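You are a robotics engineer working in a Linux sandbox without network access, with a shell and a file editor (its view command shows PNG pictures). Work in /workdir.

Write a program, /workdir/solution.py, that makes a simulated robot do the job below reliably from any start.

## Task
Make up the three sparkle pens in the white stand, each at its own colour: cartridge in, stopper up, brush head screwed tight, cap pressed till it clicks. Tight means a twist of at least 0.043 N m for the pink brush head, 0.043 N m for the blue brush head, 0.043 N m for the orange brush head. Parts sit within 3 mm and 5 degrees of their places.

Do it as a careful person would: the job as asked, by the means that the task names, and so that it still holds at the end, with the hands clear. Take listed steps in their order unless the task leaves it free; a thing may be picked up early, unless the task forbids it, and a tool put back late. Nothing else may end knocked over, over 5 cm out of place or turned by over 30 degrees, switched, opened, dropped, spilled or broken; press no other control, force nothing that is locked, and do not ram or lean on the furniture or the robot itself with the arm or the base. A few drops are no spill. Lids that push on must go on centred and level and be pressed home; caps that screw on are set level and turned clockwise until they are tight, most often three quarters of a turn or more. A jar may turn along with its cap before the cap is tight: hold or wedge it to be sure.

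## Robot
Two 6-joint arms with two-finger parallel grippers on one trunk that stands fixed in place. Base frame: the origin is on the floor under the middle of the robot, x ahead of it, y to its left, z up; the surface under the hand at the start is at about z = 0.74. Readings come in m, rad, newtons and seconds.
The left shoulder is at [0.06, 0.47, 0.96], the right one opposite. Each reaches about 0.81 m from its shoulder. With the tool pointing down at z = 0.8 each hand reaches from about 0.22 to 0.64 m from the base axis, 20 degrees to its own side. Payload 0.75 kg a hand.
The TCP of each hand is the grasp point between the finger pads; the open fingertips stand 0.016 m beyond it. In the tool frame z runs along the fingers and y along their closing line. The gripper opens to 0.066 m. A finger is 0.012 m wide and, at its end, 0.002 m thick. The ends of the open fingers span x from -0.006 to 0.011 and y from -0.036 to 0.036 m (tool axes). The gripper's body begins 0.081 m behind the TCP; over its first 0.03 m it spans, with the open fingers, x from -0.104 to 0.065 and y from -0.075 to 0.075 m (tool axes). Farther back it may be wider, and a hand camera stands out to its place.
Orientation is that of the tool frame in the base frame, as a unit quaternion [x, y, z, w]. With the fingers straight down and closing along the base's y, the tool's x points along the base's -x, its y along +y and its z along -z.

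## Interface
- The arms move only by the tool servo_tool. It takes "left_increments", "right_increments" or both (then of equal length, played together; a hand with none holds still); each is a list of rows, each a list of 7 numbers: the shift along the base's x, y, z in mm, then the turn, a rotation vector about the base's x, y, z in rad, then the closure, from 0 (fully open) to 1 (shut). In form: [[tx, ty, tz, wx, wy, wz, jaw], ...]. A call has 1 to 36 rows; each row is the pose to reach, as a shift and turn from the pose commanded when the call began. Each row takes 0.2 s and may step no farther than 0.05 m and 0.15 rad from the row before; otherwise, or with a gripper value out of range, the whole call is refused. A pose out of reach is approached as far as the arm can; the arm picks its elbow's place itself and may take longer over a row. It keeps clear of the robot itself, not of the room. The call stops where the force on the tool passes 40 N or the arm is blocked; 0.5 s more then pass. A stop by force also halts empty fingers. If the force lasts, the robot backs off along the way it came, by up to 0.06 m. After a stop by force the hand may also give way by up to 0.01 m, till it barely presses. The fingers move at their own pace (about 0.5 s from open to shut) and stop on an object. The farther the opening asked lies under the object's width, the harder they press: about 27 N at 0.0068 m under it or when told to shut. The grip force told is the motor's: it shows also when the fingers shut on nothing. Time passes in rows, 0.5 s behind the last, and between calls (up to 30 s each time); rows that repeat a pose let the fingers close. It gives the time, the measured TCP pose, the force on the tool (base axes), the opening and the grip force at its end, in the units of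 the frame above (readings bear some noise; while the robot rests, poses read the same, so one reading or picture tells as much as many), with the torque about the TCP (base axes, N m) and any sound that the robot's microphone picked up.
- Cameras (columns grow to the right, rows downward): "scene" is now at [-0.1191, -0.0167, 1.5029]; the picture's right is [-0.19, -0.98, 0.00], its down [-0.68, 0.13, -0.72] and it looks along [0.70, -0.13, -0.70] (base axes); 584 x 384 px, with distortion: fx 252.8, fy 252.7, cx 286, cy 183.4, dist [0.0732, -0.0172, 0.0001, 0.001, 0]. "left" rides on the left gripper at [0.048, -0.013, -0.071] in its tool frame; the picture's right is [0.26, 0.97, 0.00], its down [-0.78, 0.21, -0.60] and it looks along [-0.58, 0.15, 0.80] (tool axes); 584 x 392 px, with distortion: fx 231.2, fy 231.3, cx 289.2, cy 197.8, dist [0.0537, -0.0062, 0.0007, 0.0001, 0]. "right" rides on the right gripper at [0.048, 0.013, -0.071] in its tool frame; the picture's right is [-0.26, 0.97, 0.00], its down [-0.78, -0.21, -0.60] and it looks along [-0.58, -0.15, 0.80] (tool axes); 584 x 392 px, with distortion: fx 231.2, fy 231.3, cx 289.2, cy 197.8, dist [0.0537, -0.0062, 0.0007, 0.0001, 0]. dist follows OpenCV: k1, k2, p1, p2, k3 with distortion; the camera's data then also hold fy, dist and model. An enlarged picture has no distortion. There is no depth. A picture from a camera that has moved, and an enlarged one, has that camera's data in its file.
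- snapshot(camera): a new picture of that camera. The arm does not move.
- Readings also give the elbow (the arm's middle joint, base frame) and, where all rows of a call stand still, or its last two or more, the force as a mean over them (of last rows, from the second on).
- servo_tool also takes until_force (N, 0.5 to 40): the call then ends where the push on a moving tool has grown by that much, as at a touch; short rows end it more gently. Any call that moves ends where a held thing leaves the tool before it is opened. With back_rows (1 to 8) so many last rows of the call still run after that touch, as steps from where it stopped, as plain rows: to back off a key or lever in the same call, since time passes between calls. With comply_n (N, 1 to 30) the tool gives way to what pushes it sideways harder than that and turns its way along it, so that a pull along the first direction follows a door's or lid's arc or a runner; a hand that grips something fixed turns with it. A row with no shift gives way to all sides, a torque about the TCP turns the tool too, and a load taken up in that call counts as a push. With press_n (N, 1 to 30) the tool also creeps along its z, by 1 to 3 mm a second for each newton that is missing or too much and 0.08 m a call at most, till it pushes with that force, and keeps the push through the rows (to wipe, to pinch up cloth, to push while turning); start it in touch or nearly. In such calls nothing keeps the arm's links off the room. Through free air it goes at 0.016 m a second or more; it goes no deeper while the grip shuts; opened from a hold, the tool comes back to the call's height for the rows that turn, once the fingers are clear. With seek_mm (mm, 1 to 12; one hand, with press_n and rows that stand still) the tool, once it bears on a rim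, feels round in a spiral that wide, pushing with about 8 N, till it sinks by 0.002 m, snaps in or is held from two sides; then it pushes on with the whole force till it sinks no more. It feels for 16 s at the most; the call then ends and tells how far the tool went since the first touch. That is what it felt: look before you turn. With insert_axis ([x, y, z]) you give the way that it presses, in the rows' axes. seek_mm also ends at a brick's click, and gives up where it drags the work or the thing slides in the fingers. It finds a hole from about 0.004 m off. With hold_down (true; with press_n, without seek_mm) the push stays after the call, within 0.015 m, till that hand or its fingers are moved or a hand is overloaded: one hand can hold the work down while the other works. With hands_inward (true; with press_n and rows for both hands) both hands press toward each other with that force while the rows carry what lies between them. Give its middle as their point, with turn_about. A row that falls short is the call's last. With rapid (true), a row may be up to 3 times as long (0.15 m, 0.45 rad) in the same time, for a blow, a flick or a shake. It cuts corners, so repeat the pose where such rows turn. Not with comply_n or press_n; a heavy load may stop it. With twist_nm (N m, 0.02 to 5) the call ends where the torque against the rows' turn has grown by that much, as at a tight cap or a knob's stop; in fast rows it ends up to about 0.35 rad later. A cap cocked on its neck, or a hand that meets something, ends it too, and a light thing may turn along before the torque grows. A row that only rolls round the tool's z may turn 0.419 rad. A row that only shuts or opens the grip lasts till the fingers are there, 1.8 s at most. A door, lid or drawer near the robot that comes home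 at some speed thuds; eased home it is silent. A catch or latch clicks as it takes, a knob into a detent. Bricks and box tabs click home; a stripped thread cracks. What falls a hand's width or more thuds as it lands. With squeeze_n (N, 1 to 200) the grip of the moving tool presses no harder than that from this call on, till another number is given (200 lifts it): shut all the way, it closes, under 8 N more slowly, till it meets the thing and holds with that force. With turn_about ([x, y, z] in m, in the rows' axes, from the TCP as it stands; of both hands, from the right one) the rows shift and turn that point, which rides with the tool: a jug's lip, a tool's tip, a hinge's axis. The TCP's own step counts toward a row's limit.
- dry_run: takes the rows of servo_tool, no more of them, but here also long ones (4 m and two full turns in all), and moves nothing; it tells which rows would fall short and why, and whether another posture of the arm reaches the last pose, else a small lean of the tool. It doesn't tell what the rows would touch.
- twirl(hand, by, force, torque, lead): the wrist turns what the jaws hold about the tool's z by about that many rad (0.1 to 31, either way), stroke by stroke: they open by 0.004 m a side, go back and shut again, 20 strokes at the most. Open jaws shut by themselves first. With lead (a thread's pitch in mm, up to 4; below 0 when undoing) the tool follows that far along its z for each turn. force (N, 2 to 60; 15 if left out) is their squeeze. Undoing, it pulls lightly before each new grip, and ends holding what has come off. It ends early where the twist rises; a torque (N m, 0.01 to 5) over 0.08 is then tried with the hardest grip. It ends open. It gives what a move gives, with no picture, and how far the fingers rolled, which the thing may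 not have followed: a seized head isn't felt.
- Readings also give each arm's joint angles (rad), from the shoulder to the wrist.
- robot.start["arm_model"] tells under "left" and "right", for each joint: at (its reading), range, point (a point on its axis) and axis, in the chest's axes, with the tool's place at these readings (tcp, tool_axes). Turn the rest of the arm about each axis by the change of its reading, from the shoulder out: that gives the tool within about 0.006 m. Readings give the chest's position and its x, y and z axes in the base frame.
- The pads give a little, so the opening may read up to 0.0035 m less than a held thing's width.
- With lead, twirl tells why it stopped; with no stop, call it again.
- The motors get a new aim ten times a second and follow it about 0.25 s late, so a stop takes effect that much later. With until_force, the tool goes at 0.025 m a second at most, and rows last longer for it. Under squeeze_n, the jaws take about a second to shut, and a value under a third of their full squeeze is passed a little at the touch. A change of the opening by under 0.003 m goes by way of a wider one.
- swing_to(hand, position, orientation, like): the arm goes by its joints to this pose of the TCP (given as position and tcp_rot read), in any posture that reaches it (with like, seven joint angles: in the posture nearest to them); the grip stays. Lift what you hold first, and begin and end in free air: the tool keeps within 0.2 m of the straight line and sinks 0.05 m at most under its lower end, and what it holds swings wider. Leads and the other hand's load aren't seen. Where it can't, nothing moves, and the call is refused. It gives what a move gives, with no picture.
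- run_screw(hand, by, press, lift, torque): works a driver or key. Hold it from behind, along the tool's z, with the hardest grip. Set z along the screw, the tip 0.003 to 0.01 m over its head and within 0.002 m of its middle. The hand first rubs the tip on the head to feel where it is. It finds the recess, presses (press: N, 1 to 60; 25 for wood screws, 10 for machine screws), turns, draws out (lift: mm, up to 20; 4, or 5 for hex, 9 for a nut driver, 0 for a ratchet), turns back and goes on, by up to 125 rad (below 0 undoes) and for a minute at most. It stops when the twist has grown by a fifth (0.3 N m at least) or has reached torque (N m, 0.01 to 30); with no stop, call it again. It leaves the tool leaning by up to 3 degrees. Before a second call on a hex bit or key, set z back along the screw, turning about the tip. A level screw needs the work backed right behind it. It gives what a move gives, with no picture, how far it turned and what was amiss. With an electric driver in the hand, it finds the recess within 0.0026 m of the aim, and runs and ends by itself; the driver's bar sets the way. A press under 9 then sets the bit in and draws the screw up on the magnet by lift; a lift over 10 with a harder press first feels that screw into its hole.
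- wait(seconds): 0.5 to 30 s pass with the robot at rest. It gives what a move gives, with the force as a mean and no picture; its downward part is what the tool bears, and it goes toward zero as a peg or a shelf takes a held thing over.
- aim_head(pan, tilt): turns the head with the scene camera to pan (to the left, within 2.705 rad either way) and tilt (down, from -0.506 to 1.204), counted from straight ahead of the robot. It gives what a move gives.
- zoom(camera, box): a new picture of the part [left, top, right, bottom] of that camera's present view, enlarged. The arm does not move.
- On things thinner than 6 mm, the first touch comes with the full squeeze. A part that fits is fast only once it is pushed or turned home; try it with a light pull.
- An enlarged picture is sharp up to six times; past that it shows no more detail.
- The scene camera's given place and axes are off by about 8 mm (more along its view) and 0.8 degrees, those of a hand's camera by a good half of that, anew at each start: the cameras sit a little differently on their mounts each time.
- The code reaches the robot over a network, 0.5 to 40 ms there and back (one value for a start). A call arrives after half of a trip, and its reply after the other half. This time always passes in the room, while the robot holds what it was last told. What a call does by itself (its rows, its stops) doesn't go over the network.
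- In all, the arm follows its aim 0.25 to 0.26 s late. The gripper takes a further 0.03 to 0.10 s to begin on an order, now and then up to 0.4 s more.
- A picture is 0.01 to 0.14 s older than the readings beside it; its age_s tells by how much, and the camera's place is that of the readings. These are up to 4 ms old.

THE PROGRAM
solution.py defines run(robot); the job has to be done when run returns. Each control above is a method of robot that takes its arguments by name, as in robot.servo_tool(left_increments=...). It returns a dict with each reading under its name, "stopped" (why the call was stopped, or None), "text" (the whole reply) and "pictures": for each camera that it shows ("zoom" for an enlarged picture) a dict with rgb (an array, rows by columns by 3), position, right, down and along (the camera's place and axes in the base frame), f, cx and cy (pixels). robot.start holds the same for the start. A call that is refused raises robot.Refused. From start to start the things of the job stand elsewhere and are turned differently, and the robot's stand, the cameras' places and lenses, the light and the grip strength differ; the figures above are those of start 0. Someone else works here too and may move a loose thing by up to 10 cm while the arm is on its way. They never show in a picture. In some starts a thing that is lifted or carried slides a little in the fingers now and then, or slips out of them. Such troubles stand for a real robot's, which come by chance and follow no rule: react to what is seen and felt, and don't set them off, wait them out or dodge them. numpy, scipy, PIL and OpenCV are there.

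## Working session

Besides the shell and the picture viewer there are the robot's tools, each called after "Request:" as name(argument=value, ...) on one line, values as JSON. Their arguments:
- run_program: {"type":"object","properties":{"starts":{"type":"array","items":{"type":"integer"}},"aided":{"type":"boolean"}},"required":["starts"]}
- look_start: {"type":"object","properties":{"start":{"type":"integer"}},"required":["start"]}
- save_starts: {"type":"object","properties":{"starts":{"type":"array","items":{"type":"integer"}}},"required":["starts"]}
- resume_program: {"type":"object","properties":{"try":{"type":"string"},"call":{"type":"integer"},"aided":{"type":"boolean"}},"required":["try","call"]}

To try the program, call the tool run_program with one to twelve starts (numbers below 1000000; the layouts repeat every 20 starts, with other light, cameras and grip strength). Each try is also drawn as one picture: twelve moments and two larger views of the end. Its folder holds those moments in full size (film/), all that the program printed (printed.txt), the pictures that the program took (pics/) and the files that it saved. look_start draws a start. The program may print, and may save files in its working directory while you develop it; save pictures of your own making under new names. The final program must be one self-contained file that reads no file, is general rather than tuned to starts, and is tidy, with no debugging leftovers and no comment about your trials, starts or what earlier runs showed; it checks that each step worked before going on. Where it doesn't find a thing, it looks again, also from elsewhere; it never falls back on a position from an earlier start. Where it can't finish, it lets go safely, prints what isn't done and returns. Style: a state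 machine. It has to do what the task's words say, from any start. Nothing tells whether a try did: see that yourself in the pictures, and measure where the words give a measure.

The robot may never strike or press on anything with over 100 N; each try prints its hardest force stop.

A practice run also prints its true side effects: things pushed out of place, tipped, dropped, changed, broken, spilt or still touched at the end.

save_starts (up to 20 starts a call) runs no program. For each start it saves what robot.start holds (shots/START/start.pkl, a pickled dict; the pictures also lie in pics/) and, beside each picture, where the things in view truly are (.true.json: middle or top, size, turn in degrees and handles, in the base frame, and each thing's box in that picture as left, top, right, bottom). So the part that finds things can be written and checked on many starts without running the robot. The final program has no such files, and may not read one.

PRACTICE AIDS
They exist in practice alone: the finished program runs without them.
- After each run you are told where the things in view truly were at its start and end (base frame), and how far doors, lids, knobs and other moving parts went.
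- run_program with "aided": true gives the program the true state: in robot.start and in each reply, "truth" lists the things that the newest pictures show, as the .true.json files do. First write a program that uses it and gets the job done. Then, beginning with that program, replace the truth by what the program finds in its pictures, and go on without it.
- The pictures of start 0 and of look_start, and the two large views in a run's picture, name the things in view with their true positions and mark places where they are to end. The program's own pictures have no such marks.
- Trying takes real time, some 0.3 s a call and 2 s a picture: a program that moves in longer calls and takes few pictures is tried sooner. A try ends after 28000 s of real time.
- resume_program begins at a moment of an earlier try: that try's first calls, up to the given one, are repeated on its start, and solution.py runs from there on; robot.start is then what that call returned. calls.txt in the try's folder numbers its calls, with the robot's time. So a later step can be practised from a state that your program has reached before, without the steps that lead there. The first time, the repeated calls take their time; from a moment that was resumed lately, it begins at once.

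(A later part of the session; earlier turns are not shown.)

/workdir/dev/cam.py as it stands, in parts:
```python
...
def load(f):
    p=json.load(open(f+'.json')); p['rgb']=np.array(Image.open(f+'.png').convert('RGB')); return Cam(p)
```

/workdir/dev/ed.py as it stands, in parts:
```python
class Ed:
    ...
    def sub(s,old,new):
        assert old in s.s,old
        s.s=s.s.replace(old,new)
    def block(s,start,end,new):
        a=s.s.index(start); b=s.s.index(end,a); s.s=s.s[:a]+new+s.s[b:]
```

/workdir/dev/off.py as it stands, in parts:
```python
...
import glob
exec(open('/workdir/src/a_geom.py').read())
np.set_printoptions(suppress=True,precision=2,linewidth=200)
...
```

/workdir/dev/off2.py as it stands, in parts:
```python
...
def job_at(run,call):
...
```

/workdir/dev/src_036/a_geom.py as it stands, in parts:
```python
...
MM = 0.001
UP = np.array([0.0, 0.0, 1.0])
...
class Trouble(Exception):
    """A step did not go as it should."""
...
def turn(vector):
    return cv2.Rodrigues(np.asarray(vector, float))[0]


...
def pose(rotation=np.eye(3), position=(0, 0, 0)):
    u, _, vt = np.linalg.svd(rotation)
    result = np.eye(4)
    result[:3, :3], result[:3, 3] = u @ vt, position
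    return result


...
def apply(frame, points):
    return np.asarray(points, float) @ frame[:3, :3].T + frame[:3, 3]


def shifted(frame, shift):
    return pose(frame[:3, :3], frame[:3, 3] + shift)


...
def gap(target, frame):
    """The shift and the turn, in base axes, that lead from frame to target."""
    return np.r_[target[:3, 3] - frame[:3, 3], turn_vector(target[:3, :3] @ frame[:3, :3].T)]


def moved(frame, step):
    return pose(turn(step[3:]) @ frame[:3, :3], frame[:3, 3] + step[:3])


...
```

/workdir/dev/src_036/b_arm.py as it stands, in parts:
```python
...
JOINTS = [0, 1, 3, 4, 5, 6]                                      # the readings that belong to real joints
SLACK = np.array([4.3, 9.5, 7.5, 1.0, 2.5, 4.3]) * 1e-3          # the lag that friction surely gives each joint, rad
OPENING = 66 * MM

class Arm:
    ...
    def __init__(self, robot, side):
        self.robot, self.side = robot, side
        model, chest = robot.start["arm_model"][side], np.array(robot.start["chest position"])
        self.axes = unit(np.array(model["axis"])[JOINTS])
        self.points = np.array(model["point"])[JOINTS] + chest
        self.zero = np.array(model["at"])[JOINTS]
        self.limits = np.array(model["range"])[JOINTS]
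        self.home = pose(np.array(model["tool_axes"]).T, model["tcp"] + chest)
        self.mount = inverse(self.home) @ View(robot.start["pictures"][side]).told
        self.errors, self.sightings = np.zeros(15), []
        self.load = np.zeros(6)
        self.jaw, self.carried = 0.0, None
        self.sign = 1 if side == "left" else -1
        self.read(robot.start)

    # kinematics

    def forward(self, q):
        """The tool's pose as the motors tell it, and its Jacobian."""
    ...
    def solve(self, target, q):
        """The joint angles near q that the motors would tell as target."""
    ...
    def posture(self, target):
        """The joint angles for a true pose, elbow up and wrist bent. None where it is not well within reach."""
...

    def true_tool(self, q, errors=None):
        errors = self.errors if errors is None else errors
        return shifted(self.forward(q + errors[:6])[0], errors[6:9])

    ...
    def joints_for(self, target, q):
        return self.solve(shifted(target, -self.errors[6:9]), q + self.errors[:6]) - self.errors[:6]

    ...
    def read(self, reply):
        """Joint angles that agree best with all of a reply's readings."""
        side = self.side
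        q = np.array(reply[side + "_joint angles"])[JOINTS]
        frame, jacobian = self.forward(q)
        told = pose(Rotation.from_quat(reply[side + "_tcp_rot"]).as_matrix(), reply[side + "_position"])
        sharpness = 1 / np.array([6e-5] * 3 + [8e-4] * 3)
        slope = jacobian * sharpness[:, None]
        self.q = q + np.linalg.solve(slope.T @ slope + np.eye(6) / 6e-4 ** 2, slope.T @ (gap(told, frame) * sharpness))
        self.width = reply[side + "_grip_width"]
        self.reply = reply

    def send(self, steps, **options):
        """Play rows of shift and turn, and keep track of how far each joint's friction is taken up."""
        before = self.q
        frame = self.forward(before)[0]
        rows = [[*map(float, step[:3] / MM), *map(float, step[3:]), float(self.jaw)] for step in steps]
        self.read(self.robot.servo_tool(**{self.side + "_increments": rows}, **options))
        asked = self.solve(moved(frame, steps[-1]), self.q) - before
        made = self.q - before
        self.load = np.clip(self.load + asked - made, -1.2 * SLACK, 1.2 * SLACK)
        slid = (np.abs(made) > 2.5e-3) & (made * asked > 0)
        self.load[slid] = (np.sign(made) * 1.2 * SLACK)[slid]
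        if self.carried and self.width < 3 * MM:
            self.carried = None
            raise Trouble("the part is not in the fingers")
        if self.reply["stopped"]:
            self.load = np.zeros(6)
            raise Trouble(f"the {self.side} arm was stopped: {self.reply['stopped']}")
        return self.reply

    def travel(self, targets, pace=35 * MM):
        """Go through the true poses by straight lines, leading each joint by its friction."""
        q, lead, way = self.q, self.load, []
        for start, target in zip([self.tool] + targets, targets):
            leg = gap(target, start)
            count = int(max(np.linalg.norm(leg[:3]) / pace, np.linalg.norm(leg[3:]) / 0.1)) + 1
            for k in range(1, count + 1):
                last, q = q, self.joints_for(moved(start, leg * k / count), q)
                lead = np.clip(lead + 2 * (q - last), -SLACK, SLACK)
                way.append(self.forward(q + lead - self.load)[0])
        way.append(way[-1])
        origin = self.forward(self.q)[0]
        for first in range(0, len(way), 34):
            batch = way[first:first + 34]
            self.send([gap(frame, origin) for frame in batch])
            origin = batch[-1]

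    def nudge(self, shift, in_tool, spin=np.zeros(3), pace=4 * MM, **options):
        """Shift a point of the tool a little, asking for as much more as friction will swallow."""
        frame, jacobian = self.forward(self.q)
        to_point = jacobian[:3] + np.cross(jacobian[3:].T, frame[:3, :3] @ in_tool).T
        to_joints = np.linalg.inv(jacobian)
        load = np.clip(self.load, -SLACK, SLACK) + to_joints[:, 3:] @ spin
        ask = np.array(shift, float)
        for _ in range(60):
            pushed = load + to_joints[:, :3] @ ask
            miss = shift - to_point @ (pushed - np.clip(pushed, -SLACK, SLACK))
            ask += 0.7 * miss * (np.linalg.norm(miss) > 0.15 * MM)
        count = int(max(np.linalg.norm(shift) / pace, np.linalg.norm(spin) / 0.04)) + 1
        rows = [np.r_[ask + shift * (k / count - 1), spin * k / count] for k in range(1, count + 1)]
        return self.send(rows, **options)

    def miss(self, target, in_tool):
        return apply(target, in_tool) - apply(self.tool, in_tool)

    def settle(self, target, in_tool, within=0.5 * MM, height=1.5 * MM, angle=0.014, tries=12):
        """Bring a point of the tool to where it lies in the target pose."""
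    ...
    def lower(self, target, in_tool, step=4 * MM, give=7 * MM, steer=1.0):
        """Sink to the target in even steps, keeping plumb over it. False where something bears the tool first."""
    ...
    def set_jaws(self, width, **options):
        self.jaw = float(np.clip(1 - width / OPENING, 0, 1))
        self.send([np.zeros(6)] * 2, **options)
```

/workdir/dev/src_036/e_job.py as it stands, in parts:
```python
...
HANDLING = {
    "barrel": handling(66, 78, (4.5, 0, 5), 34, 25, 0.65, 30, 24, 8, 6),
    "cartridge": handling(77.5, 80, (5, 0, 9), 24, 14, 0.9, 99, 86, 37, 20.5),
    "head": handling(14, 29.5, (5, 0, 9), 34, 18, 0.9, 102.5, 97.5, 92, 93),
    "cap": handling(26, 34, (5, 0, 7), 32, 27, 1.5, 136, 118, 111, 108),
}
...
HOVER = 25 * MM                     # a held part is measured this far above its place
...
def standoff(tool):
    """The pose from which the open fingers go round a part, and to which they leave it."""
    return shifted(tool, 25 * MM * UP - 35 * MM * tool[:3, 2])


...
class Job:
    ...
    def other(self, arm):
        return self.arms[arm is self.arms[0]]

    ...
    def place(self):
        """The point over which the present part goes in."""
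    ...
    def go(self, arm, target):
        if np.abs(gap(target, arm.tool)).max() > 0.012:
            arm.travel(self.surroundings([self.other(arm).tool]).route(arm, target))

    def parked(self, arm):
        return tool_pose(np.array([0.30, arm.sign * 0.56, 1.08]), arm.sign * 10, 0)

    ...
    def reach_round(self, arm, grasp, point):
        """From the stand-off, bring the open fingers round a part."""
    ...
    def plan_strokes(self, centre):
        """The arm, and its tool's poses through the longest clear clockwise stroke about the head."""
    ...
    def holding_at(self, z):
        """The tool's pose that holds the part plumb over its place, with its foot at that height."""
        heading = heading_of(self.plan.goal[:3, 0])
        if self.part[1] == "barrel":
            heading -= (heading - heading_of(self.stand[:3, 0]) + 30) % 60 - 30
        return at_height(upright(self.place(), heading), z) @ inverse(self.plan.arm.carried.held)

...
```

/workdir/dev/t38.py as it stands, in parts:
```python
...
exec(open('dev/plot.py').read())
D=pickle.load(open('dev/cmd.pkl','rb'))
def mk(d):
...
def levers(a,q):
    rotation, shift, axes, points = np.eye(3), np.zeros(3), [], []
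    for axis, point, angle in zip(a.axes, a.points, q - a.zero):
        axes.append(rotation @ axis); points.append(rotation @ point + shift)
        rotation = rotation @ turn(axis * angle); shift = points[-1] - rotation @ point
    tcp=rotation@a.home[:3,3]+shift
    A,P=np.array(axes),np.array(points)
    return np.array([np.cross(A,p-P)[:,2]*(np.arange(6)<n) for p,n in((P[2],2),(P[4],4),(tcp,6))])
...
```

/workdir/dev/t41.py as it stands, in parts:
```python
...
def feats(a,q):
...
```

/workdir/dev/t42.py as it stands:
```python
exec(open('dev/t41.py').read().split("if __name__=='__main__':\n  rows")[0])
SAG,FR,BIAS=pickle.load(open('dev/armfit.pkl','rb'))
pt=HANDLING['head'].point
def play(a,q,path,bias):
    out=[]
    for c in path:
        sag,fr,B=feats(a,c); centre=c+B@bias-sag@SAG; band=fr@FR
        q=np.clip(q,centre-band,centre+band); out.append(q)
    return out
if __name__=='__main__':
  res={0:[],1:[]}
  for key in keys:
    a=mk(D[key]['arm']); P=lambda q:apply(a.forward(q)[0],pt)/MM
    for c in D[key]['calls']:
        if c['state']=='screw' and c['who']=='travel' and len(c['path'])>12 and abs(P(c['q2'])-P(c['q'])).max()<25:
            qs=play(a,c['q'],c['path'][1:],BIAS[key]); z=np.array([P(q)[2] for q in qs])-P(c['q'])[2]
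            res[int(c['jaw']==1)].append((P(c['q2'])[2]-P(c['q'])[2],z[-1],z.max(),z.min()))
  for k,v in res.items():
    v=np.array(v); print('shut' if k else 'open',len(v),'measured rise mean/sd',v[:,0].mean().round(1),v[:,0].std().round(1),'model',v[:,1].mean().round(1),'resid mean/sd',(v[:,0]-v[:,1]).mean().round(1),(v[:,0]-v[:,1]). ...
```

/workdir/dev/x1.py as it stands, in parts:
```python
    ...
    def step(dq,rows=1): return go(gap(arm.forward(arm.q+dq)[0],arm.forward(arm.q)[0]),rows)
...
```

```bash
cd /workdir && cat > dev/t45.py <<'EOF'
exec(open('dev/t42.py').read().split("if __name__=='__main__':\n  res")[0])
R={}; pairs=[]
for key in keys:
    a=mk(D[key]['arm']); last=None
    for c in D[key]['calls']:
        if len(c['path'])>8 and c['who']!='nudge': path=c['path'][-8:]; q0=play(a,c['q'],c['path'][1:-8:2],BIAS[key]); q0=q0[-1] if q0 else c['q']
        else: path=c['path'][1:]; q0=c['q']
        q=play(a,q0,path,BIAS[key])[-1]
        g=gap(a.forward(c['q2'])[0],a.forward(q)[0])*1e3
        kind=(c['who'],c['state'] if c['who']=='nudge' else '')
        R.setdefault(kind,[]).append(np.r_[g,(c['q2']-q)*1e3])
        if last is not None and c['who']=='nudge' and c['state']=='pick': pairs.append((last,g))
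        last=g if c['who']=='nudge' and c['state']=='pick' else None
mad=lambda v: 1.48*np.median(np.abs(v-np.median(v,0)),0)
for k,v in sorted(R.items()):
    v=np.array(v); print(k,len(v),'med',np.median(v,0),'\n      mad',mad(v))
P=np.array(pairs); print([round(np.corrcoef(P[:,0,i],P[:,1,i])[0,1],2) for i in range(6)])
EOF
python3 dev/t45.py; for r in runs/036*; do echo $r $(grep -c "\] insert" $r/log.txt) $(grep -c "\] align" $r/log.txt) $(grep -c "settle False" $r/log.txt) $(grep -c "lower False" $r/log.txt); done
```

```text
('glance', '') 835 med [ 0.  -0.   0.1 -0.1  0.1 -0.   0.   0.  -0.1 -0.   0.   0. ] 
      mad [0.5 0.5 0.5 1.9 1.8 1.5 0.5 0.8 1.8 1.1 1.5 1.2]
('lower', '') 7 med [ 1.1 -1.2  4.1 -3.8 -5.   0.3 -0.  -0.8 -3.7 -0.1 -3.3  0.3] 
      mad [1.1 3.3 2.9 6.6 2.5 5.1 0.3 1.6 3.4 1.3 1.7 0.5]
('nudge', 'align') 337 med [ 0.1  0.   0.4  0.1  0.6  0.1 -0.2 -0.4 -0.1  0.2  0.6  0.2] 
      mad [0.8 0.8 1.1 2.6 2.7 2.9 1.7 1.9 4.7 3.2 4.3 3.4]
('nudge', 'insert') 2458 med [ 0.   0.  -0.2 -0.1  0.8  0.3 -0.1 -0.1  0.   0.   0.5  0.2] 
      mad [0.8 0.8 1.3 2.2 2.4 2.2 1.4 1.1 4.3 2.5 3.9 2.8]
('nudge', 'pick') 1206 med [-0.   0.  -0.1 -0.2  0.4 -0.  -0.2 -0.1  0.4  0.1 -0.6  0.1] 
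      mad [0.7 0.6 0.8 2.2 2.4 2.4 1.  1.8 3.2 2.4 3.3 3. ]
('nudge', 'put_aside') 20 med [-0.3 -0.1  0.3 -1.   0.6 -1.8 -0.1 -0.2  1.  -0.6 -0.6  1. ] 
      mad [0.4 0.6 1.8 2.9 3.2 2.3 0.7 0.8 2.8 2.8 3.4 2.7]
('nudge', 'screw') 1302 med [ 0.1 -0.1  0.1 -0.1  0.  -0.2 -0.  -0.  -0.8  0.2  0.1  0.3] 
      mad [0.7 0.8 1.  2.3 2.2 2.5 1.4 1.3 5.1 2.1 4.2 2.4]
('press', '') 277 med [  3.1   2.8  11.1  19.6 -12.3  -0.3  -0.1  -9.5 -12.9  -0.6  -4.8   0. ] 
      mad [ 2.2  3.8 11.  20.9 14.7  5.3  0.7 12.6 11.5  3.8  9.6  3.8]
('set_jaws', '') 1724 med [-0.  -0.   0.1 -0.1 -0.1 -0.2 -0.  -0.2  0.   0.   0.   0.1] 
      mad [0.7 0.6 0.8 2.8 2.8 2.5 0.6 0.9 2.5 2.7 3.3 2.7]
('travel', '') 2401 med [-0.1  0.1  0.  -0.1  0.   0.6  0.2 -0.1  0.1 -0.3 -0.4  0.5] 
      mad [1.1 1.  1.1 3.1 3.1 3.5 2.8 3.6 4.7 3.  4.3 4.2]
('twist', '') 1356 med [-0.  -0.   0.1 -0.1 -0.1  1.7  0.  -0.1  0.   0.   0.   0. ] 
      mad [0.5 0.4 0.3 1.8 1.9 2.5 0.2 0.3 0.8 1.  1.4 3.2]
[np.float64(0.67), np.float64(0.95), np.float64(0.99), np.float64(0.98), np.float64(0.99), np.float64(1.0)]
runs/036_start100 12 12 4 1
runs/036_start101 13 13 2 1
runs/036_start102 12 12 1 0
runs/036_start103 13 13 3 2
runs/036_start104 12 13 2 1
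runs/036_start105 13 13 1 1
runs/036_start106 12 12 2 1
runs/036_start107 12 12 0 0
runs/036_start108 12 12 0 0
runs/036_start109 12 12 5 2
runs/036_start110 12 12 6 0
runs/036_start111 11 11 2 1
```

```bash
cd /workdir && cat > dev/simarm.py <<'EOF'
# offline arm: integral command, per-call noise, sag and friction play; no contact
exec(open('/workdir/dev/t42.py').read().split("if __name__=='__main__':\n  res")[0].replace("D=pickle.load(open('dev/cmd.pkl','rb'))","D=pickle.load(open('dev/cmd.pkl','rb'))"))
class Sim:
    class Refused(Exception): pass
    def __init__(s,arm,seed,scale=1.0):
        s.a=mk({k:getattr(arm,k) for k in('axes','points','zero','home','limits','side')}); s.rng=np.random.default_rng(seed)
        s.q=arm.q.copy(); s.qc=s.q+feats(s.a,s.q)[0]@SAG; s.C=s.a.forward(s.qc)[0]; s.noise=np.zeros(6); s.jaw=0; s.trace=[]; s.calls=0; s.rows=0; s.scale=scale; s.minq2=9
    def servo_tool(s,**k):
        side=s.a.side; rows=np.array(k[side+'_increments']); s.calls+=1; s.rows+=len(rows); assert len(rows)<=36
        d=np.diff(np.r_[np.zeros((1,7)),rows],axis=0)
        if np.linalg.norm(d[:,:3],axis=1).max()>50: raise s.Refused('long row')
        R=Rotation.from_rotvec(np.r_[np.zeros((1,3)),rows[:,3:6]])
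        if (R[1:]*R[:-1].inv()).magnitude().max()>0.15: raise s.Refused('long turn')
        moves=np.abs(rows[:,:6]).max()>0 or rows[-1,6]!=s.jaw; s.jaw=rows[-1,6]
        for r in rows:
            if moves:
                rho=0.75 if len(rows)>4 else 0.35**(1/len(rows))
                s.noise=rho*s.noise+np.sqrt(1-rho**2)*s.rng.normal(size=6)*np.repeat([0.55e-3,2.9e-3],3)
            c=moved(s.C,np.r_[r[:3]*MM,r[3:6]]); s.qc=s.a.solve(moved(c,s.noise),s.qc); s.minq2=min(s.minq2,s.qc[2])
            sag,fr,_=feats(s.a,s.qc); centre=s.qc-sag@SAG; band=fr@FR*s.scale
            s.q=np.clip(s.q,centre-band,centre+band); s.trace.append(s.q)
        s.C=c
        return s.reply()
    def reply(s):
        side=s.a.side; f=s.a.forward(s.q)[0]; q7=np.zeros(7); q7[JOINTS]=s.q+s.rng.normal(size=6)*4e-4
        return {side+'_joint angles':q7,side+'_tcp_rot':Rotation.from_matrix(f[:3,:3]).as_quat(),side+'_position':f[:3,3]+s.rng.normal(size=3)*5e-5,side+'_grip_width':0.02,side+'_force':[0,0,0],'stopped':None,'text':''}
EOF
cat > dev/t46.py <<'EOF'
# strokes and insertions in the offline arm, with the Arm in src/
import sys
exec(open('/workdir/dev/simarm.py').read())
if len(sys.argv)>1 and sys.argv[1].endswith('.py'): exec(open(sys.argv[1]).read())
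for a_ in sys.argv[1:]:
    if '=' in a_: exec(a_)
pt=HANDLING['head'].point; ST=[];IN=[];GO=[];NC=[]
def attach(arm,seed):
    sim=Sim(arm,seed,globals().get('SCALE',1.0)); arm.robot=sim; arm.load=np.zeros(6); arm.carried=None; arm.jaw=0
    if hasattr(arm,'aim_for'): arm.aim=arm.aim_for(arm.q)
    return sim
for run in ['036_start%d'%k for k in(103,104,109,110,111)]:
    ch=pickle.load(open(f'runs/{run}/checks.pkl','rb'))
    for c in sorted(ch):
        name=pickle.loads(ch[c])[0]
        if name=='screw':
            job=job_at(run,c); arm,tools=job.plan_strokes(np.r_[job.place()[:2],0.8535]); arm.q=arm.posture(job.parked(arm)); sim=attach(arm,c)
            job.arms[arm is job.arms[0]].q=job.other(arm).posture(job.parked(job.other(arm)))
            job.go(arm,standoff(tools[0])); GO.append(np.r_[gap(standoff(tools[0]),arm.tool)[:3]/MM,sim.minq2]); job.reach_round(arm,tools[0],pt); n=sim.calls
            for k in range(4):
                arm.settle(tools[0],pt,within=1.5*MM,height=2*MM,angle=0.03,tries=5); arm.set_jaws(0); z0=apply(arm.tool,pt)[2]
                sim.trace=[]; arm.travel(tools[1:]); e=np.array([apply(arm.true_tool(q),pt)-apply(tools[0],pt) for q in sim.trace])/MM
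                arm.set_jaws(0.04); sim.trace=[]; arm.travel(tools[-2::-1]); b=np.array([apply(arm.true_tool(q),pt)-apply(tools[0],pt) for q in sim.trace])/MM
                ST.append((e[:,2].max(),e[:,2].min(),np.linalg.norm(e[:,:2],axis=1).max(),b[:,2].max(),b[:,2].min(),np.linalg.norm(b[:,:2],axis=1).max()))
            NC.append((sim.calls-n)/4)
        if name=='insert' and c%2==0:
            job=job_at(run,c); arm=job.plan.arm; how=job.handling; held=arm.carried; foot=held.held[:3,3]
            hover=job.holding_at(how.entry+HOVER); gate=job.holding_at(how.entry+1.5*MM); inside=job.holding_at(how.caught-4.5*MM)
            arm.q=arm.posture(job.parked(arm)); sim=attach(arm,c); job.other(arm).q=job.other(arm).posture(job.parked(job.other(arm)))
            job.go(arm,shifted(hover,6*MM*UP)); GO.append(np.r_[gap(shifted(hover,6*MM*UP),arm.tool)[:3]/MM,sim.minq2]); n=sim.calls
            arm.settle(hover,foot,within=1.5*MM,height=3*MM,tries=6); n1=sim.calls-n
            ok=arm.lower(gate,foot,give=12*MM); m=np.linalg.norm(arm.miss(gate,foot)[:2])/MM; sim.trace=[]
            ok&=arm.lower(inside,foot,step=3.5*MM,steer=0.8); e=np.array([apply(arm.true_tool(q),foot)-apply(gate,foot) for q in sim.trace])/MM
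            IN.append((n1,m,np.linalg.norm(e[:,:2],axis=1).mean(),np.degrees(np.linalg.norm(gap(inside,arm.tool)[3:])),ok,sim.calls-n))
ST,IN,GO=map(np.array,(ST,IN,GO)); np.set_printoptions(precision=2)
print('stroke zmax zmin xy | back zmax zmin xy: mean',ST.mean(0),'worst',np.abs(ST).max(0),'calls',np.mean(NC))
print('go rms',np.sqrt((GO[:,:3]**2).mean(0)),'worst',np.abs(GO[:,:3]).max(0),'min q2',GO[:,3].min())
print('insert settle-n gate-miss inside-miss angle ok calls',IN.mean(0),len(IN))
EOF
cp src/b_arm.py dev/arm_old.py; time python3 dev/t46.py dev/arm_old.py
```

```text
stroke zmax zmin xy | back zmax zmin xy: mean [  5.26  -3.19   3.39  -1.83 -10.36   2.87] worst [10.39 11.21  8.13 16.59 16.39  5.53] calls 6.4
go rms [ 1.43  2.43 11.75] worst [ 3.02  4.24 16.32] min q2 0.5931087853796649
insert settle-n gate-miss inside-miss angle ok calls [ 2.08  1.18  1.02  0.91  1.   13.72] 36
real	0m25.369s
user	0m25.170s
sys	0m0.308s
```

```bash
cd /workdir && cat > dev/t47.py <<'EOF'
exec(open('dev/t42.py').read().split("if __name__=='__main__':\n  res")[0])
X=[];Y=[];W=[]
for key in keys:
    a=mk(D[key]['arm'])
    for c in D[key]['calls'][::3]:
        X.append(a.forward(c['q2'])[1][2]); Y.append(feats(a,c['q2'])[0]@SAG); W.append(levers(a,c['q2'])[1])
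X,Y,W=map(np.array,(X,Y,W))
for j in range(1,5):
    k=X[:,j]@Y[:,j]/(X[:,j]@X[:,j]); r=Y[:,j]-k*X[:,j]; print(j,k*1e3,r.std()*1e3,np.abs(r).max()*1e3,X[:,j].min(),X[:,j].max())
    if j<3: k=W[:,j]@Y[:,j]/(W[:,j]@W[:,j]); r=Y[:,j]-k*W[:,j]; print('  wrist lever',k*1e3,r.std()*1e3,np.abs(r).max()*1e3)
EOF
python3 dev/t47.py; grep -n "\.load\|SLACK\|\.send(" src/*.py; cat dev/ed.py
```

```text
1 38.832814036693094 1.66352707102705 6.841941353868692 -0.7417693681228369 -0.22630015597653952
  wrist lever 43.53598672740423 1.6256228023892092 5.970971458401443
2 31.94763009893889 1.1096392200916485 4.478672713021611 -0.4537995723990019 -0.08133073013799867
  wrist lever 39.11231361874312 0.49211150792045216 1.9152501700127091
3 42.84144727929364 0.1148303977617342 0.5037713045299346 -0.12157885556165543 0.1334951941452747
4 27.526641942374496 0.0013386197536838975 0.004770165158400109 -0.1545637829885924 0.14347757261220706
src/b_arm.py:5:SLACK = np.array([4.3, 9.5, 7.5, 1.0, 2.5, 4.3]) * 1e-3          # the lag that friction surely gives each joint, rad
src/b_arm.py:25:        self.load = np.zeros(6)
src/b_arm.py:109:        self.send([np.zeros(6)])
src/b_arm.py:153:        self.load = np.clip(self.load + asked - made, -1.2 * SLACK, 1.2 * SLACK)
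src/b_arm.py:155:        self.load[slid] = (np.sign(made) * 1.2 * SLACK)[slid]
src/b_arm.py:160:            self.load = np.zeros(6)
src/b_arm.py:166:        q, lead, way = self.q, self.load, []
src/b_arm.py:172:                lead = np.clip(lead + 2 * (q - last), -SLACK, SLACK)
src/b_arm.py:173:                way.append(self.forward(q + lead - self.load)[0])
src/b_arm.py:178:            self.send([gap(frame, origin) for frame in batch])
src/b_arm.py:186:        load = np.clip(self.load, -SLACK, SLACK) + to_joints[:, 3:] @ spin
src/b_arm.py:190:            miss = shift - to_point @ (pushed - np.clip(pushed, -SLACK, SLACK))
src/b_arm.py:194:        return self.send(rows, **options)
src/b_arm.py:227:                self.send([np.r_[UP * 4 * MM, 0, 0, 0]])
src/b_arm.py:232:        torques = [self.send([np.zeros(6)])[self.side + "_torque"] for _ in range(4)]
src/b_arm.py:237:        self.send([np.zeros(6)] * 2, **options)
src/e_job.py:648:            reply = arm.send([np.r_[0.5 * arm.miss(seated, foot)[:2], -3 * MM, 0, 0, 0]])
src/e_job.py:654:            arm.send([np.r_[0.5 * arm.miss(seated, foot)[:2], 4 * MM, 0, 0, 0]])
class Ed:
    def __init__(s,f): s.p='/workdir/'+f; s.s=open(s.p).read()
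    def __enter__(s): return s
    def __exit__(s,t,*a):
        if t is None: open(s.p,'w').write(s.s)
    def sub(s,old,new):
        assert old in s.s,old
        s.s=s.s.replace(old,new)
    def block(s,start,end,new):
        a=s.s.index(start); b=s.s.index(end,a); s.s=s.s[:a]+new+s.s[b:]
```

```bash
cd /workdir && python3 - <<'EOF'
exec(open('dev/ed.py').read())
with Ed('src/b_arm.py') as e:
    e.block('SLACK = np.array','OPENING = 66','''FRICTION = np.array([4.9, 15.3, 8.4, 2.2, 2.5, 4.7]) * 1e-3      # how far friction lets each joint lag, rad
SLACK = np.array([4.3, 9.5, 7.5, 1.0, 2.5, 4.3]) * 1e-3          # as much of that as is sure
SAG = np.array([0, 39, 32, 43, 28, 0]) * 1e-3                    # how far each joint sags, rad per m of lever
''')
    e.sub('''        self.load = np.zeros(6)
        self.jaw, self.carried = 0.0, None
        self.sign = 1 if side == "left" else -1
        self.read(robot.start)
''','''        self.jaw, self.carried = 0.0, None
        self.sign = 1 if side == "left" else -1
        self.read(robot.start)
        self.aim, self.load = self.aim_for(self.q), np.zeros(6)
''')
    e.sub('''    def true_tool(self, q, errors=None):''','''    def aim_for(self, q):
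        """The pose to command so that, but for friction, the joints come to rest at q."""
        return self.forward(q + SAG * self.forward(q)[1][2])[0]

    def true_tool(self, q, errors=None):''')
    e.block('    def send(self','    def nudge(','''    def send(self, steps, **options):
        """Play rows of shift and turn. Keep track of the commanded pose, and of how far friction is taken up."""
        before = self.q
        rows = [[*map(float, step[:3] / MM), *map(float, step[3:]), float(self.jaw)] for step in steps]
        self.read(self.robot.servo_tool(**{self.side + "_increments": rows}, **options))
        self.aim = moved(self.aim, steps[-1])
        asked = self.solve(moved(self.forward(before)[0], steps[-1]), self.q) - before
        made = self.q - before
        self.load = np.clip(self.load + asked - made, -1.2 * SLACK, 1.2 * SLACK)
        slid = (np.abs(made) > 2.5e-3) & (made * asked > 0)
        self.load[slid] = (np.sign(made) * 1.2 * SLACK)[slid]
        stop = self.reply["stopped"] or "out of reach" in self.reply["text"] and "out of reach"
        if stop:
            self.aim, self.load = self.aim_for(self.q), np.zeros(6)
        if self.carried and self.width < 3 * MM:
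            self.carried = None
            raise Trouble("the part is not in the fingers")
        if stop:
            raise Trouble(f"the {self.side} arm was stopped: {stop}")
        return self.reply

    def travel(self, targets, pace=35 * MM):
        """Go through the true poses by straight lines, leading each joint by its sag and its friction."""
        q, way = self.q, [self.aim]
        lead = self.solve(self.aim, q) - self.solve(self.aim_for(q), q)
        for target in steps_through([self.tool] + targets, pace, 0.1):
            last, q = q, self.joints_for(target, q)
            lead = np.clip(lead + GAIN * (q - last), -FRICTION, FRICTION)
            way.append(self.aim_for(q + lead))
        way = steps_through(way + way[-1:], 45 * MM, 0.13)
        for first in range(0, len(way), 34):
            self.send([gap(frame, self.aim) for frame in way[first:first + 34]])
        self.load = np.clip(lead, -1.2 * SLACK, 1.2 * SLACK)
        if self.jaw < 1:                # an open hand is free, so its miss shows where it is really aimed
            self.aim = moved(self.aim, TRUST * gap(self.tool, targets[-1]))

''')
with Ed('src/a_geom.py') as e:
    old='''def moved(frame, step):
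    return pose(turn(step[3:]) @ frame[:3, :3], frame[:3, 3] + step[:3])
'''
    e.sub(old,old+'''

def steps_through(frames, pace, swing):
    """Poses on the straight lines from frame to frame, at most pace and swing apart."""
    poses = []
    for start, end in zip(frames, frames[1:]):
        leg = gap(end, start)
        count = int(max(np.linalg.norm(leg[:3]) / pace, np.linalg.norm(leg[3:]) / swing)) + 1
        poses += [moved(start, leg * k / count) for k in range(1, count + 1)]
    return poses
''')
EOF
cat dev/off.py | head -20
(python3 dev/t46.py GAIN=3 TRUST=0.3; python3 dev/t46.py GAIN=6 TRUST=0.3;  python3 dev/t46.py GAIN=12 TRUST=0.3) > /tmp/o1 & (python3 dev/t46.py GAIN=6 TRUST=0;python3 dev/t46.py GAIN=6 TRUST=0.5; python3 dev/t46.py GAIN=6 TRUST=0.3 SCALE=0.8) > /tmp/o2; wait; cat /tmp/o1 /tmp/o2
```

```text
import pickle,sys,os
sys.path.insert(0,'/workdir')
import glob
exec(open('/workdir/src/a_geom.py').read())
np.set_printoptions(suppress=True,precision=2,linewidth=200)
from PIL import Image
def shots(run):
    S=pickle.load(open(glob.glob(f'/workdir/runs/{run:03d}_*/shots.pkl')[0] if isinstance(run,int) else run,'rb'))
    for s in S:
        v=View.__new__(View); v.ground=np.array([60.,60,65]); v.__dict__.update(s['view']); v.paints={}; s['v']=v
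    return S
def rectify(v,centre,ex,ey,half,res):
    "picture on the plane through centre with axes ex (right), ey (up)"
    nx,ny=int(half[0]/res),int(half[1]/res)
    gx,gy=np.meshgrid(np.arange(-nx,nx+1)*res,-np.arange(-ny,ny+1)*res)
    P=centre+gx[...,None]*ex+gy[...,None]*ey
    im=sample(v.rgb,v.project(P)).copy()
    return im,(nx,ny)
def ruled(v,centre,ex,ey,half,res,step=2*MM):
    im,(nx,ny)=rectify(v,centre,ex,ey,half,res); ov=im.copy()Traceback (most recent call last):
  File "/workdir/dev/t46.py", line 29, in <module>
    arm.q=arm.posture(job.parked(arm)); sim=attach(arm,c); job.other(arm).q=job.other(arm).posture(job.parked(job.other(arm)))
                                            ~~~~~~^^^^^^^
  File "/workdir/dev/t46.py", line 10, in attach
    if hasattr(arm,'aim_for'): arm.aim=arm.aim_for(arm.q)
                                       ~~~~~~~~~~~^^^^^^^
  File "<string>", line 78, in aim_for
ValueError: operands could not be broadcast together with shapes (10,) (6,) 
Traceback (most recent call last):
  File "/workdir/dev/t46.py", line 29, in <module>
    arm.q=arm.posture(job.parked(arm)); sim=attach(arm,c); job.other(arm).q=job.other(arm).posture(job.parked(job.other(arm)))
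                                            ~~~~~~^^^^^^^
  File "/workdir/dev/t46.py", line 10, in attach
    if hasattr(arm,'aim_for'): arm.aim=arm.aim_for(arm.q)
                                       ~~~~~~~~~~~^^^^^^^
  File "<string>", line 78, in aim_for
ValueError: operands could not be broadcast together with shapes (10,) (6,) 
Traceback (most recent call last):
  File "/workdir/dev/t46.py", line 29, in <module>
    arm.q=arm.posture(job.parked(arm)); sim=attach(arm,c); job.other(arm).q=job.other(arm).posture(job.parked(job.other(arm)))
                                            ~~~~~~^^^^^^^
  File "/workdir/dev/t46.py", line 10, in attach
    if hasattr(arm,'aim_for'): arm.aim=arm.aim_for(arm.q)
                                       ~~~~~~~~~~~^^^^^^^
  File "<string>", line 78, in aim_for
ValueError: operands could not be broadcast together with shapes (10,) (6,) 
Traceback (most recent call last):
  File "/workdir/dev/t46.py", line 29, in <module>
    arm.q=arm.posture(job.parked(arm)); sim=attach(arm,c); job.other(arm).q=job.other(arm).posture(job.parked(job.other(arm)))
                                            ~~~~~~^^^^^^^
  File "/workdir/dev/t46.py", line 10, in attach
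    if hasattr(arm,'aim_for'): arm.aim=arm.aim_for(arm.q)
                                       ~~~~~~~~~~~^^^^^^^
  File "<string>", line 78, in aim_for
ValueError: operands could not be broadcast together with shapes (10,) (6,) 
Traceback (most recent call last):
  File "/workdir/dev/t46.py", line 29, in <module>
    arm.q=arm.posture(job.parked(arm)); sim=attach(arm,c); job.other(arm).q=job.other(arm).posture(job.parked(job.other(arm)))
                                            ~~~~~~^^^^^^^
  File "/workdir/dev/t46.py", line 10, in attach
    if hasattr(arm,'aim_for'): arm.aim=arm.aim_for(arm.q)
                                       ~~~~~~~~~~~^^^^^^^
  File "<string>", line 78, in aim_for
ValueError: operands could not be broadcast together with shapes (10,) (6,) 
Traceback (most recent call last):
  File "/workdir/dev/t46.py", line 29, in <module>
    arm.q=arm.posture(job.parked(arm)); sim=attach(arm,c); job.other(arm).q=job.other(arm).posture(job.parked(job.other(arm)))
                                            ~~~~~~^^^^^^^
  File "/workdir/dev/t46.py", line 10, in attach
    if hasattr(arm,'aim_for'): arm.aim=arm.aim_for(arm.q)
                                       ~~~~~~~~~~~^^^^^^^
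  File "<string>", line 78, in aim_for
ValueError: operands could not be broadcast together with shapes (10,) (6,) 
```

```bash
cd /workdir && sed -i 's/\bSAG\b/SAGFIT/g' dev/t42.py dev/simarm.py dev/t47.py && (python3 dev/t46.py GAIN=3 TRUST=0.3; python3 dev/t46.py GAIN=6 TRUST=0.3;  python3 dev/t46.py GAIN=12 TRUST=0.3) > /tmp/o1 2>&1 & (sleep 1; cd /workdir; python3 dev/t46.py GAIN=6 TRUST=0;python3 dev/t46.py GAIN=6 TRUST=0.5; python3 dev/t46.py GAIN=6 TRUST=0.3 SCALE=0.8) > /tmp/o2 2>&1; wait; cat /tmp/o1 /tmp/o2
```

```text
stroke zmax zmin xy | back zmax zmin xy: mean [ 3.79 -1.06  1.72  3.85 -1.16  1.74] worst [7.34 3.56 3.03 7.23 5.22 3.25] calls 4.233333333333333
go rms [1.32 1.22 1.5 ] worst [2.71 2.98 5.93] min q2 0.5576466447653062
insert settle-n gate-miss inside-miss angle ok calls [ 1.61  1.02  0.85  1.04  1.   13.56] 36
stroke zmax zmin xy | back zmax zmin xy: mean [ 2.04 -1.06  1.66  2.46 -0.96  1.64] worst [4.99 3.56 3.03 4.82 3.05 3.18] calls 4.183333333333334
go rms [1.29 1.18 1.52] worst [2.71 2.93 5.92] min q2 0.5576500723077018
insert settle-n gate-miss inside-miss angle ok calls [ 1.72  1.08  0.96  1.05  1.   13.67] 36
stroke zmax zmin xy | back zmax zmin xy: mean [ 1.69 -1.06  1.64  1.67 -0.94  1.6 ] worst [4.93 3.55 3.03 4.89 3.11 2.89] calls 4.216666666666667
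go rms [1.23 1.11 1.61] worst [2.71 2.84 5.89] min q2 0.5576569342273399
insert settle-n gate-miss inside-miss angle ok calls [ 1.75  1.09  0.98  0.88  1.   13.72] 36
stroke zmax zmin xy | back zmax zmin xy: mean [ 1.09 -2.27  1.88  1.37 -2.29  1.92] worst [4.46 5.68 2.82 4.85 3.85 2.75] calls 4.666666666666667
go rms [1.29 1.18 1.52] worst [2.71 2.93 5.92] min q2 0.5576500723077018
insert settle-n gate-miss inside-miss angle ok calls [ 1.72  1.08  0.96  1.05  1.   13.67] 36
stroke zmax zmin xy | back zmax zmin xy: mean [ 2.16 -0.71  1.72  2.49 -0.72  1.66] worst [5.57 3.12 4.13 5.05 2.51 2.58] calls 4.183333333333334
go rms [1.29 1.18 1.52] worst [2.71 2.93 5.92] min q2 0.5576500723077018
insert settle-n gate-miss inside-miss angle ok calls [ 1.72  1.08  0.96  1.05  1.   13.67] 36
stroke zmax zmin xy | back zmax zmin xy: mean [ 4.98 -0.34  1.89  4.92 -0.8   1.85] worst [9.7  3.93 3.32 7.05 1.99 3.62] calls 4.566666666666666
go rms [1.08 1.63 2.38] worst [2.44 3.55 8.35] min q2 0.5576500723077018
insert settle-n gate-miss inside-miss angle ok calls [ 2.14  1.12  1.04  0.8   1.   13.75] 36
```

```bash
cd /workdir && cat > dev/t48.py <<'EOF'
exec(open('dev/t42.py').read().split("if __name__=='__main__':\n  res")[0])
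for key in keys:
    a=mk(D[key]['arm']); first=False; P=lambda q:apply(a.forward(q)[0],pt)/MM
    for c in D[key]['calls']:
        if c['state']!='screw': first=True
        if c['state']=='screw' and c['who']=='set_jaws' and c['jaw']==1 and first:
            first=False; q=play(a,c['q'],c['path'][1:],BIAS[key])[-1]
            sag,fr,B=feats(a,c['q']); load=c['path'][0]+B@BIAS[key]-sag@SAGFIT-c['q']
            f=a.forward(c['q'])[0]
            print(key[0][-3:],key[1][0],'moved',P(c['q2'])-P(c['q']),'along y %.1f'%((P(c['q2'])-P(c['q']))@f[:3,1]),'model',P(q)-P(c['q']),'load',load*1e3,'made',(c['q2']-c['q'])*1e3)
EOF
python3 dev/t48.py
```

```text
100 l moved [ 0.   0.3 -2.2] along y 0.3 model [ 0.1  0.1 -0.3] load [-2.7 15.1  4.7 -3.   0.   3.9] made [ 0.6  4.5 -0.1 -4.1 -0.3  8.7]
100 l moved [ 0.5 -1.1  1.7] along y -1.3 model [ 0.8 -2.6  0.5] load [  7.6  26.6 -32.   -3.5  13.8   5. ] made [  2.    6.7 -17.9  -3.4  12.8   3. ]
100 r moved [-1.4 -0.8 -3.7] along y 1.7 model [-0.4 -0.  -0.6] load [ 5.5 14.8  7.6  1.2 -2.7 -2.7] made [ 0.5  5.   0.2 -1.6  4.7 -1.5]
101 l moved [ 0.4 -1.   0.1] along y -1.1 model [-0.4 -0.4 -0. ] load [ 5.6 11.8 -7.3  3.4  0.2  2.4] made [ 0.8  2.2 -4.3  1.2  1.5  1.8]
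101 l moved [ 0.1  0.5 -0.8] along y -0.4 model [-0.2  0.5 -0.5] load [-4.9 13.5  7.5 -2.8  0.7 -8.3] made [-0.5  0.4  2.  -0.9 -1.4 -0.1]
101 r moved [0.7 0.7 0.7] along y -0.7 model [ 0.3 -0.1 -0. ] load [ -5.1  17.3  -7.4   3.    1.1 -12. ] made [ -0.8   4.4  -9.4   2.3   3.9 -11.4]
102 l moved [-1.2  0.8 -3.9] along y 0.7 model [ 0.4 -0.1  0.2] load [ 1.4 15.1  7.3 -4.  -3.5  3. ] made [ 0.5  2.6  7.8 -1.  -5.3  1.5]
102 r moved [-0.6  0.2 -2. ] along y 0.7 model [-0.2  0.3  0.1] load [ 4.2 13.9  5.7  3.6 -1.5 -3.3] made [ 0.   2.7  1.6  3.9 -1.7 -2.2]
102 r moved [-1.4 -1.4 -4.3] along y 1.7 model [-0.7 -0.6 -1.3] load [-3.1 13.2 10.  -0.5 -1.5 -2.1] made [-0.   6.1  0.7 -1.8  5.2  2. ]
103 l moved [-1.1 -0.3 -3.1] along y -0.1 model [-1.7 -0.7 -1.1] load [ 8.1 14.  10.3 -3.9 -2.7  4.7] made [ 2.8  2.8  5.4 -4.8 -5.1  6.9]
103 r moved [-0.8 -0.6 -0.1] along y 0.9 model [ 0.4 -0.4  0. ] load [-5.8  5.2  7.1  1.9  0.1 -0.6] made [-0.2 -1.   1.8  0.4  3.5  1.4]
103 r moved [-1.   0.3 -3.5] along y 1.0 model [-0.2 -0.  -0.8] load [ 4.3 16.3  8.9  2.8 -4.  -7.3] made [ 1.6  2.8  6.5  0.7 -7.3 -4.7]
104 r moved [-0.4 -0.1 -4.4] along y 0.6 model [-0.8 -0.8 -2.6] load [ 4.8 12.7 15.9  0.8 -6.7 -1.8] made [ 0.   6.9  1.   1.2 -2.9 -3.5]
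104 r moved [-0.9  0.2 -3.5] along y 0.7 model [-1.1  0.  -1.8] load [-4.6 13.  13.4  5.7 -6.1 -5.3] made [-0.9  1.8  9.3  6.8 -9.3 -4.9]
104 r moved [-2.2  0.2 -2.6] along y 1.9 model [-0.8  1.1  0.1] load [ 7.1 14.   6.3  3.4 -2.4 -0.2] made [ 1.8  1.1  7.1  1.7 -2.4 -0.7]
105 l moved [ 0.5  1.1 -3. ] along y 1.2 model [ 0.1  0.1 -0.4] load [-3.5 16.6  3.7 -2.7 -0.5  6. ] made [-1.2  3.8  2.8 -1.7 -2.3  1.7]
105 r moved [ 1.   0.2 -0.1] along y -0.9 model [0.3 0.3 0.8] load [ -2.4  14.1 -11.1  -0.7   4.6   5.8] made [-0.2  2.2 -4.3 -2.4  0.5  3.6]
105 r moved [-0.4  0.4 -0.8] along y -0.0 model [-0.2  0.1 -0.4] load [ 4.6 14.3  3.8  3.7  1.7 -4.7] made [ 1.3  0.7  1.5  0.2 -2.7 -1.5]
106 l moved [-0.4 -0.1 -0.6] along y -0.1 model [-1.3 -1.2 -0.6] load [ 8.4 15.1  5.3 -1.9  2.   5.2] made [ 0.8  1.1  0.2 -0.3  0.2  3.7]
106 l moved [ 0.1  0.1 -0.3] along y -0.0 model [ 0.6  0.6 -0. ] load [-6.7  7.5  4.5  2.8 -0.6  0.5] made [-0.2  0.2  0.6 -0.1 -0.6 -0. ]
107 r moved [0.3 2.1 1.6] along y -1.7 model [-0.2  1.1  1.5] load [  6.7  15.4 -15.3  -0.9   5.3   5.4] made [  1.9   6.1 -16.6   0.8   7.7   5.1]
107 r moved [-1.1 -0.6 -2.6] along y 1.3 model [ 0.5 -1.2 -0.5] load [-7.  14.   8.3  2.7 -2.5 -3.9] made [-0.6  1.8  6.5  3.1 -3.1 -1.9]
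108 l moved [-0.3 -0.5 -1.5] along y -0.4 model [ 0.1 -0.3  0. ] load [ 4.4 12.3  7.4 -1.9 -3.7  0.9] made [ 0.9  2.8  0.7 -1.  -3.6  1.4]
108 r moved [-1.5  0.8 -0.4] along y 0.6 model [-1.3 -0.9 -2.6] load [ 5.3  0.8  8.7  3.7 -1.3  1.6] made [ 2.2 -2.8  7.1  1.9 -5.2  1.6]
108 r moved [-0.6 -0.1 -0.8] along y 0.5 model [-0.1  0.1  0. ] load [ 4.7 14.6  2.7  2.8  2.4 -0.4] made [-0.  -0.5  4.3  2.2 -2.8 -3.4]
110 l moved [ 0.3 -1.  -0.7] along y -1.0 model [-0.9 -0.9  0. ] load [ 6.7 14.9 -5.1  1.2  1.3 -2.1] made [  0.4   8.6 -15.6   5.2   9.1  -7.8]
111 l moved [-1.5  0.9 -3.1] along y 1.3 model [-0.7 -1.  -0.3] load [ 7.5 12.7  9.7 -4.4 -4.7  7.8] made [ 2.2  2.7  6.3 -5.8 -1.4  5.1]
111 l moved [-0.3  0.7 -2.7] along y 0.8 model [-0.   0.  -0.2] load [-4.8 15.4  5.8 -1.1  1.9  3.1] made [ 0.2  4.2  1.2 -1.9 -0.   1.4]
111 r moved [-1.1 -3.7 -6.5] along y 0.9 model [-0.8 -0.6 -2.2] load [-3.1 12.1 13.3  3.1 -5.7 -4.8] made [-3.3  0.8 17.1  1.7 -3.4 -5.4]
```

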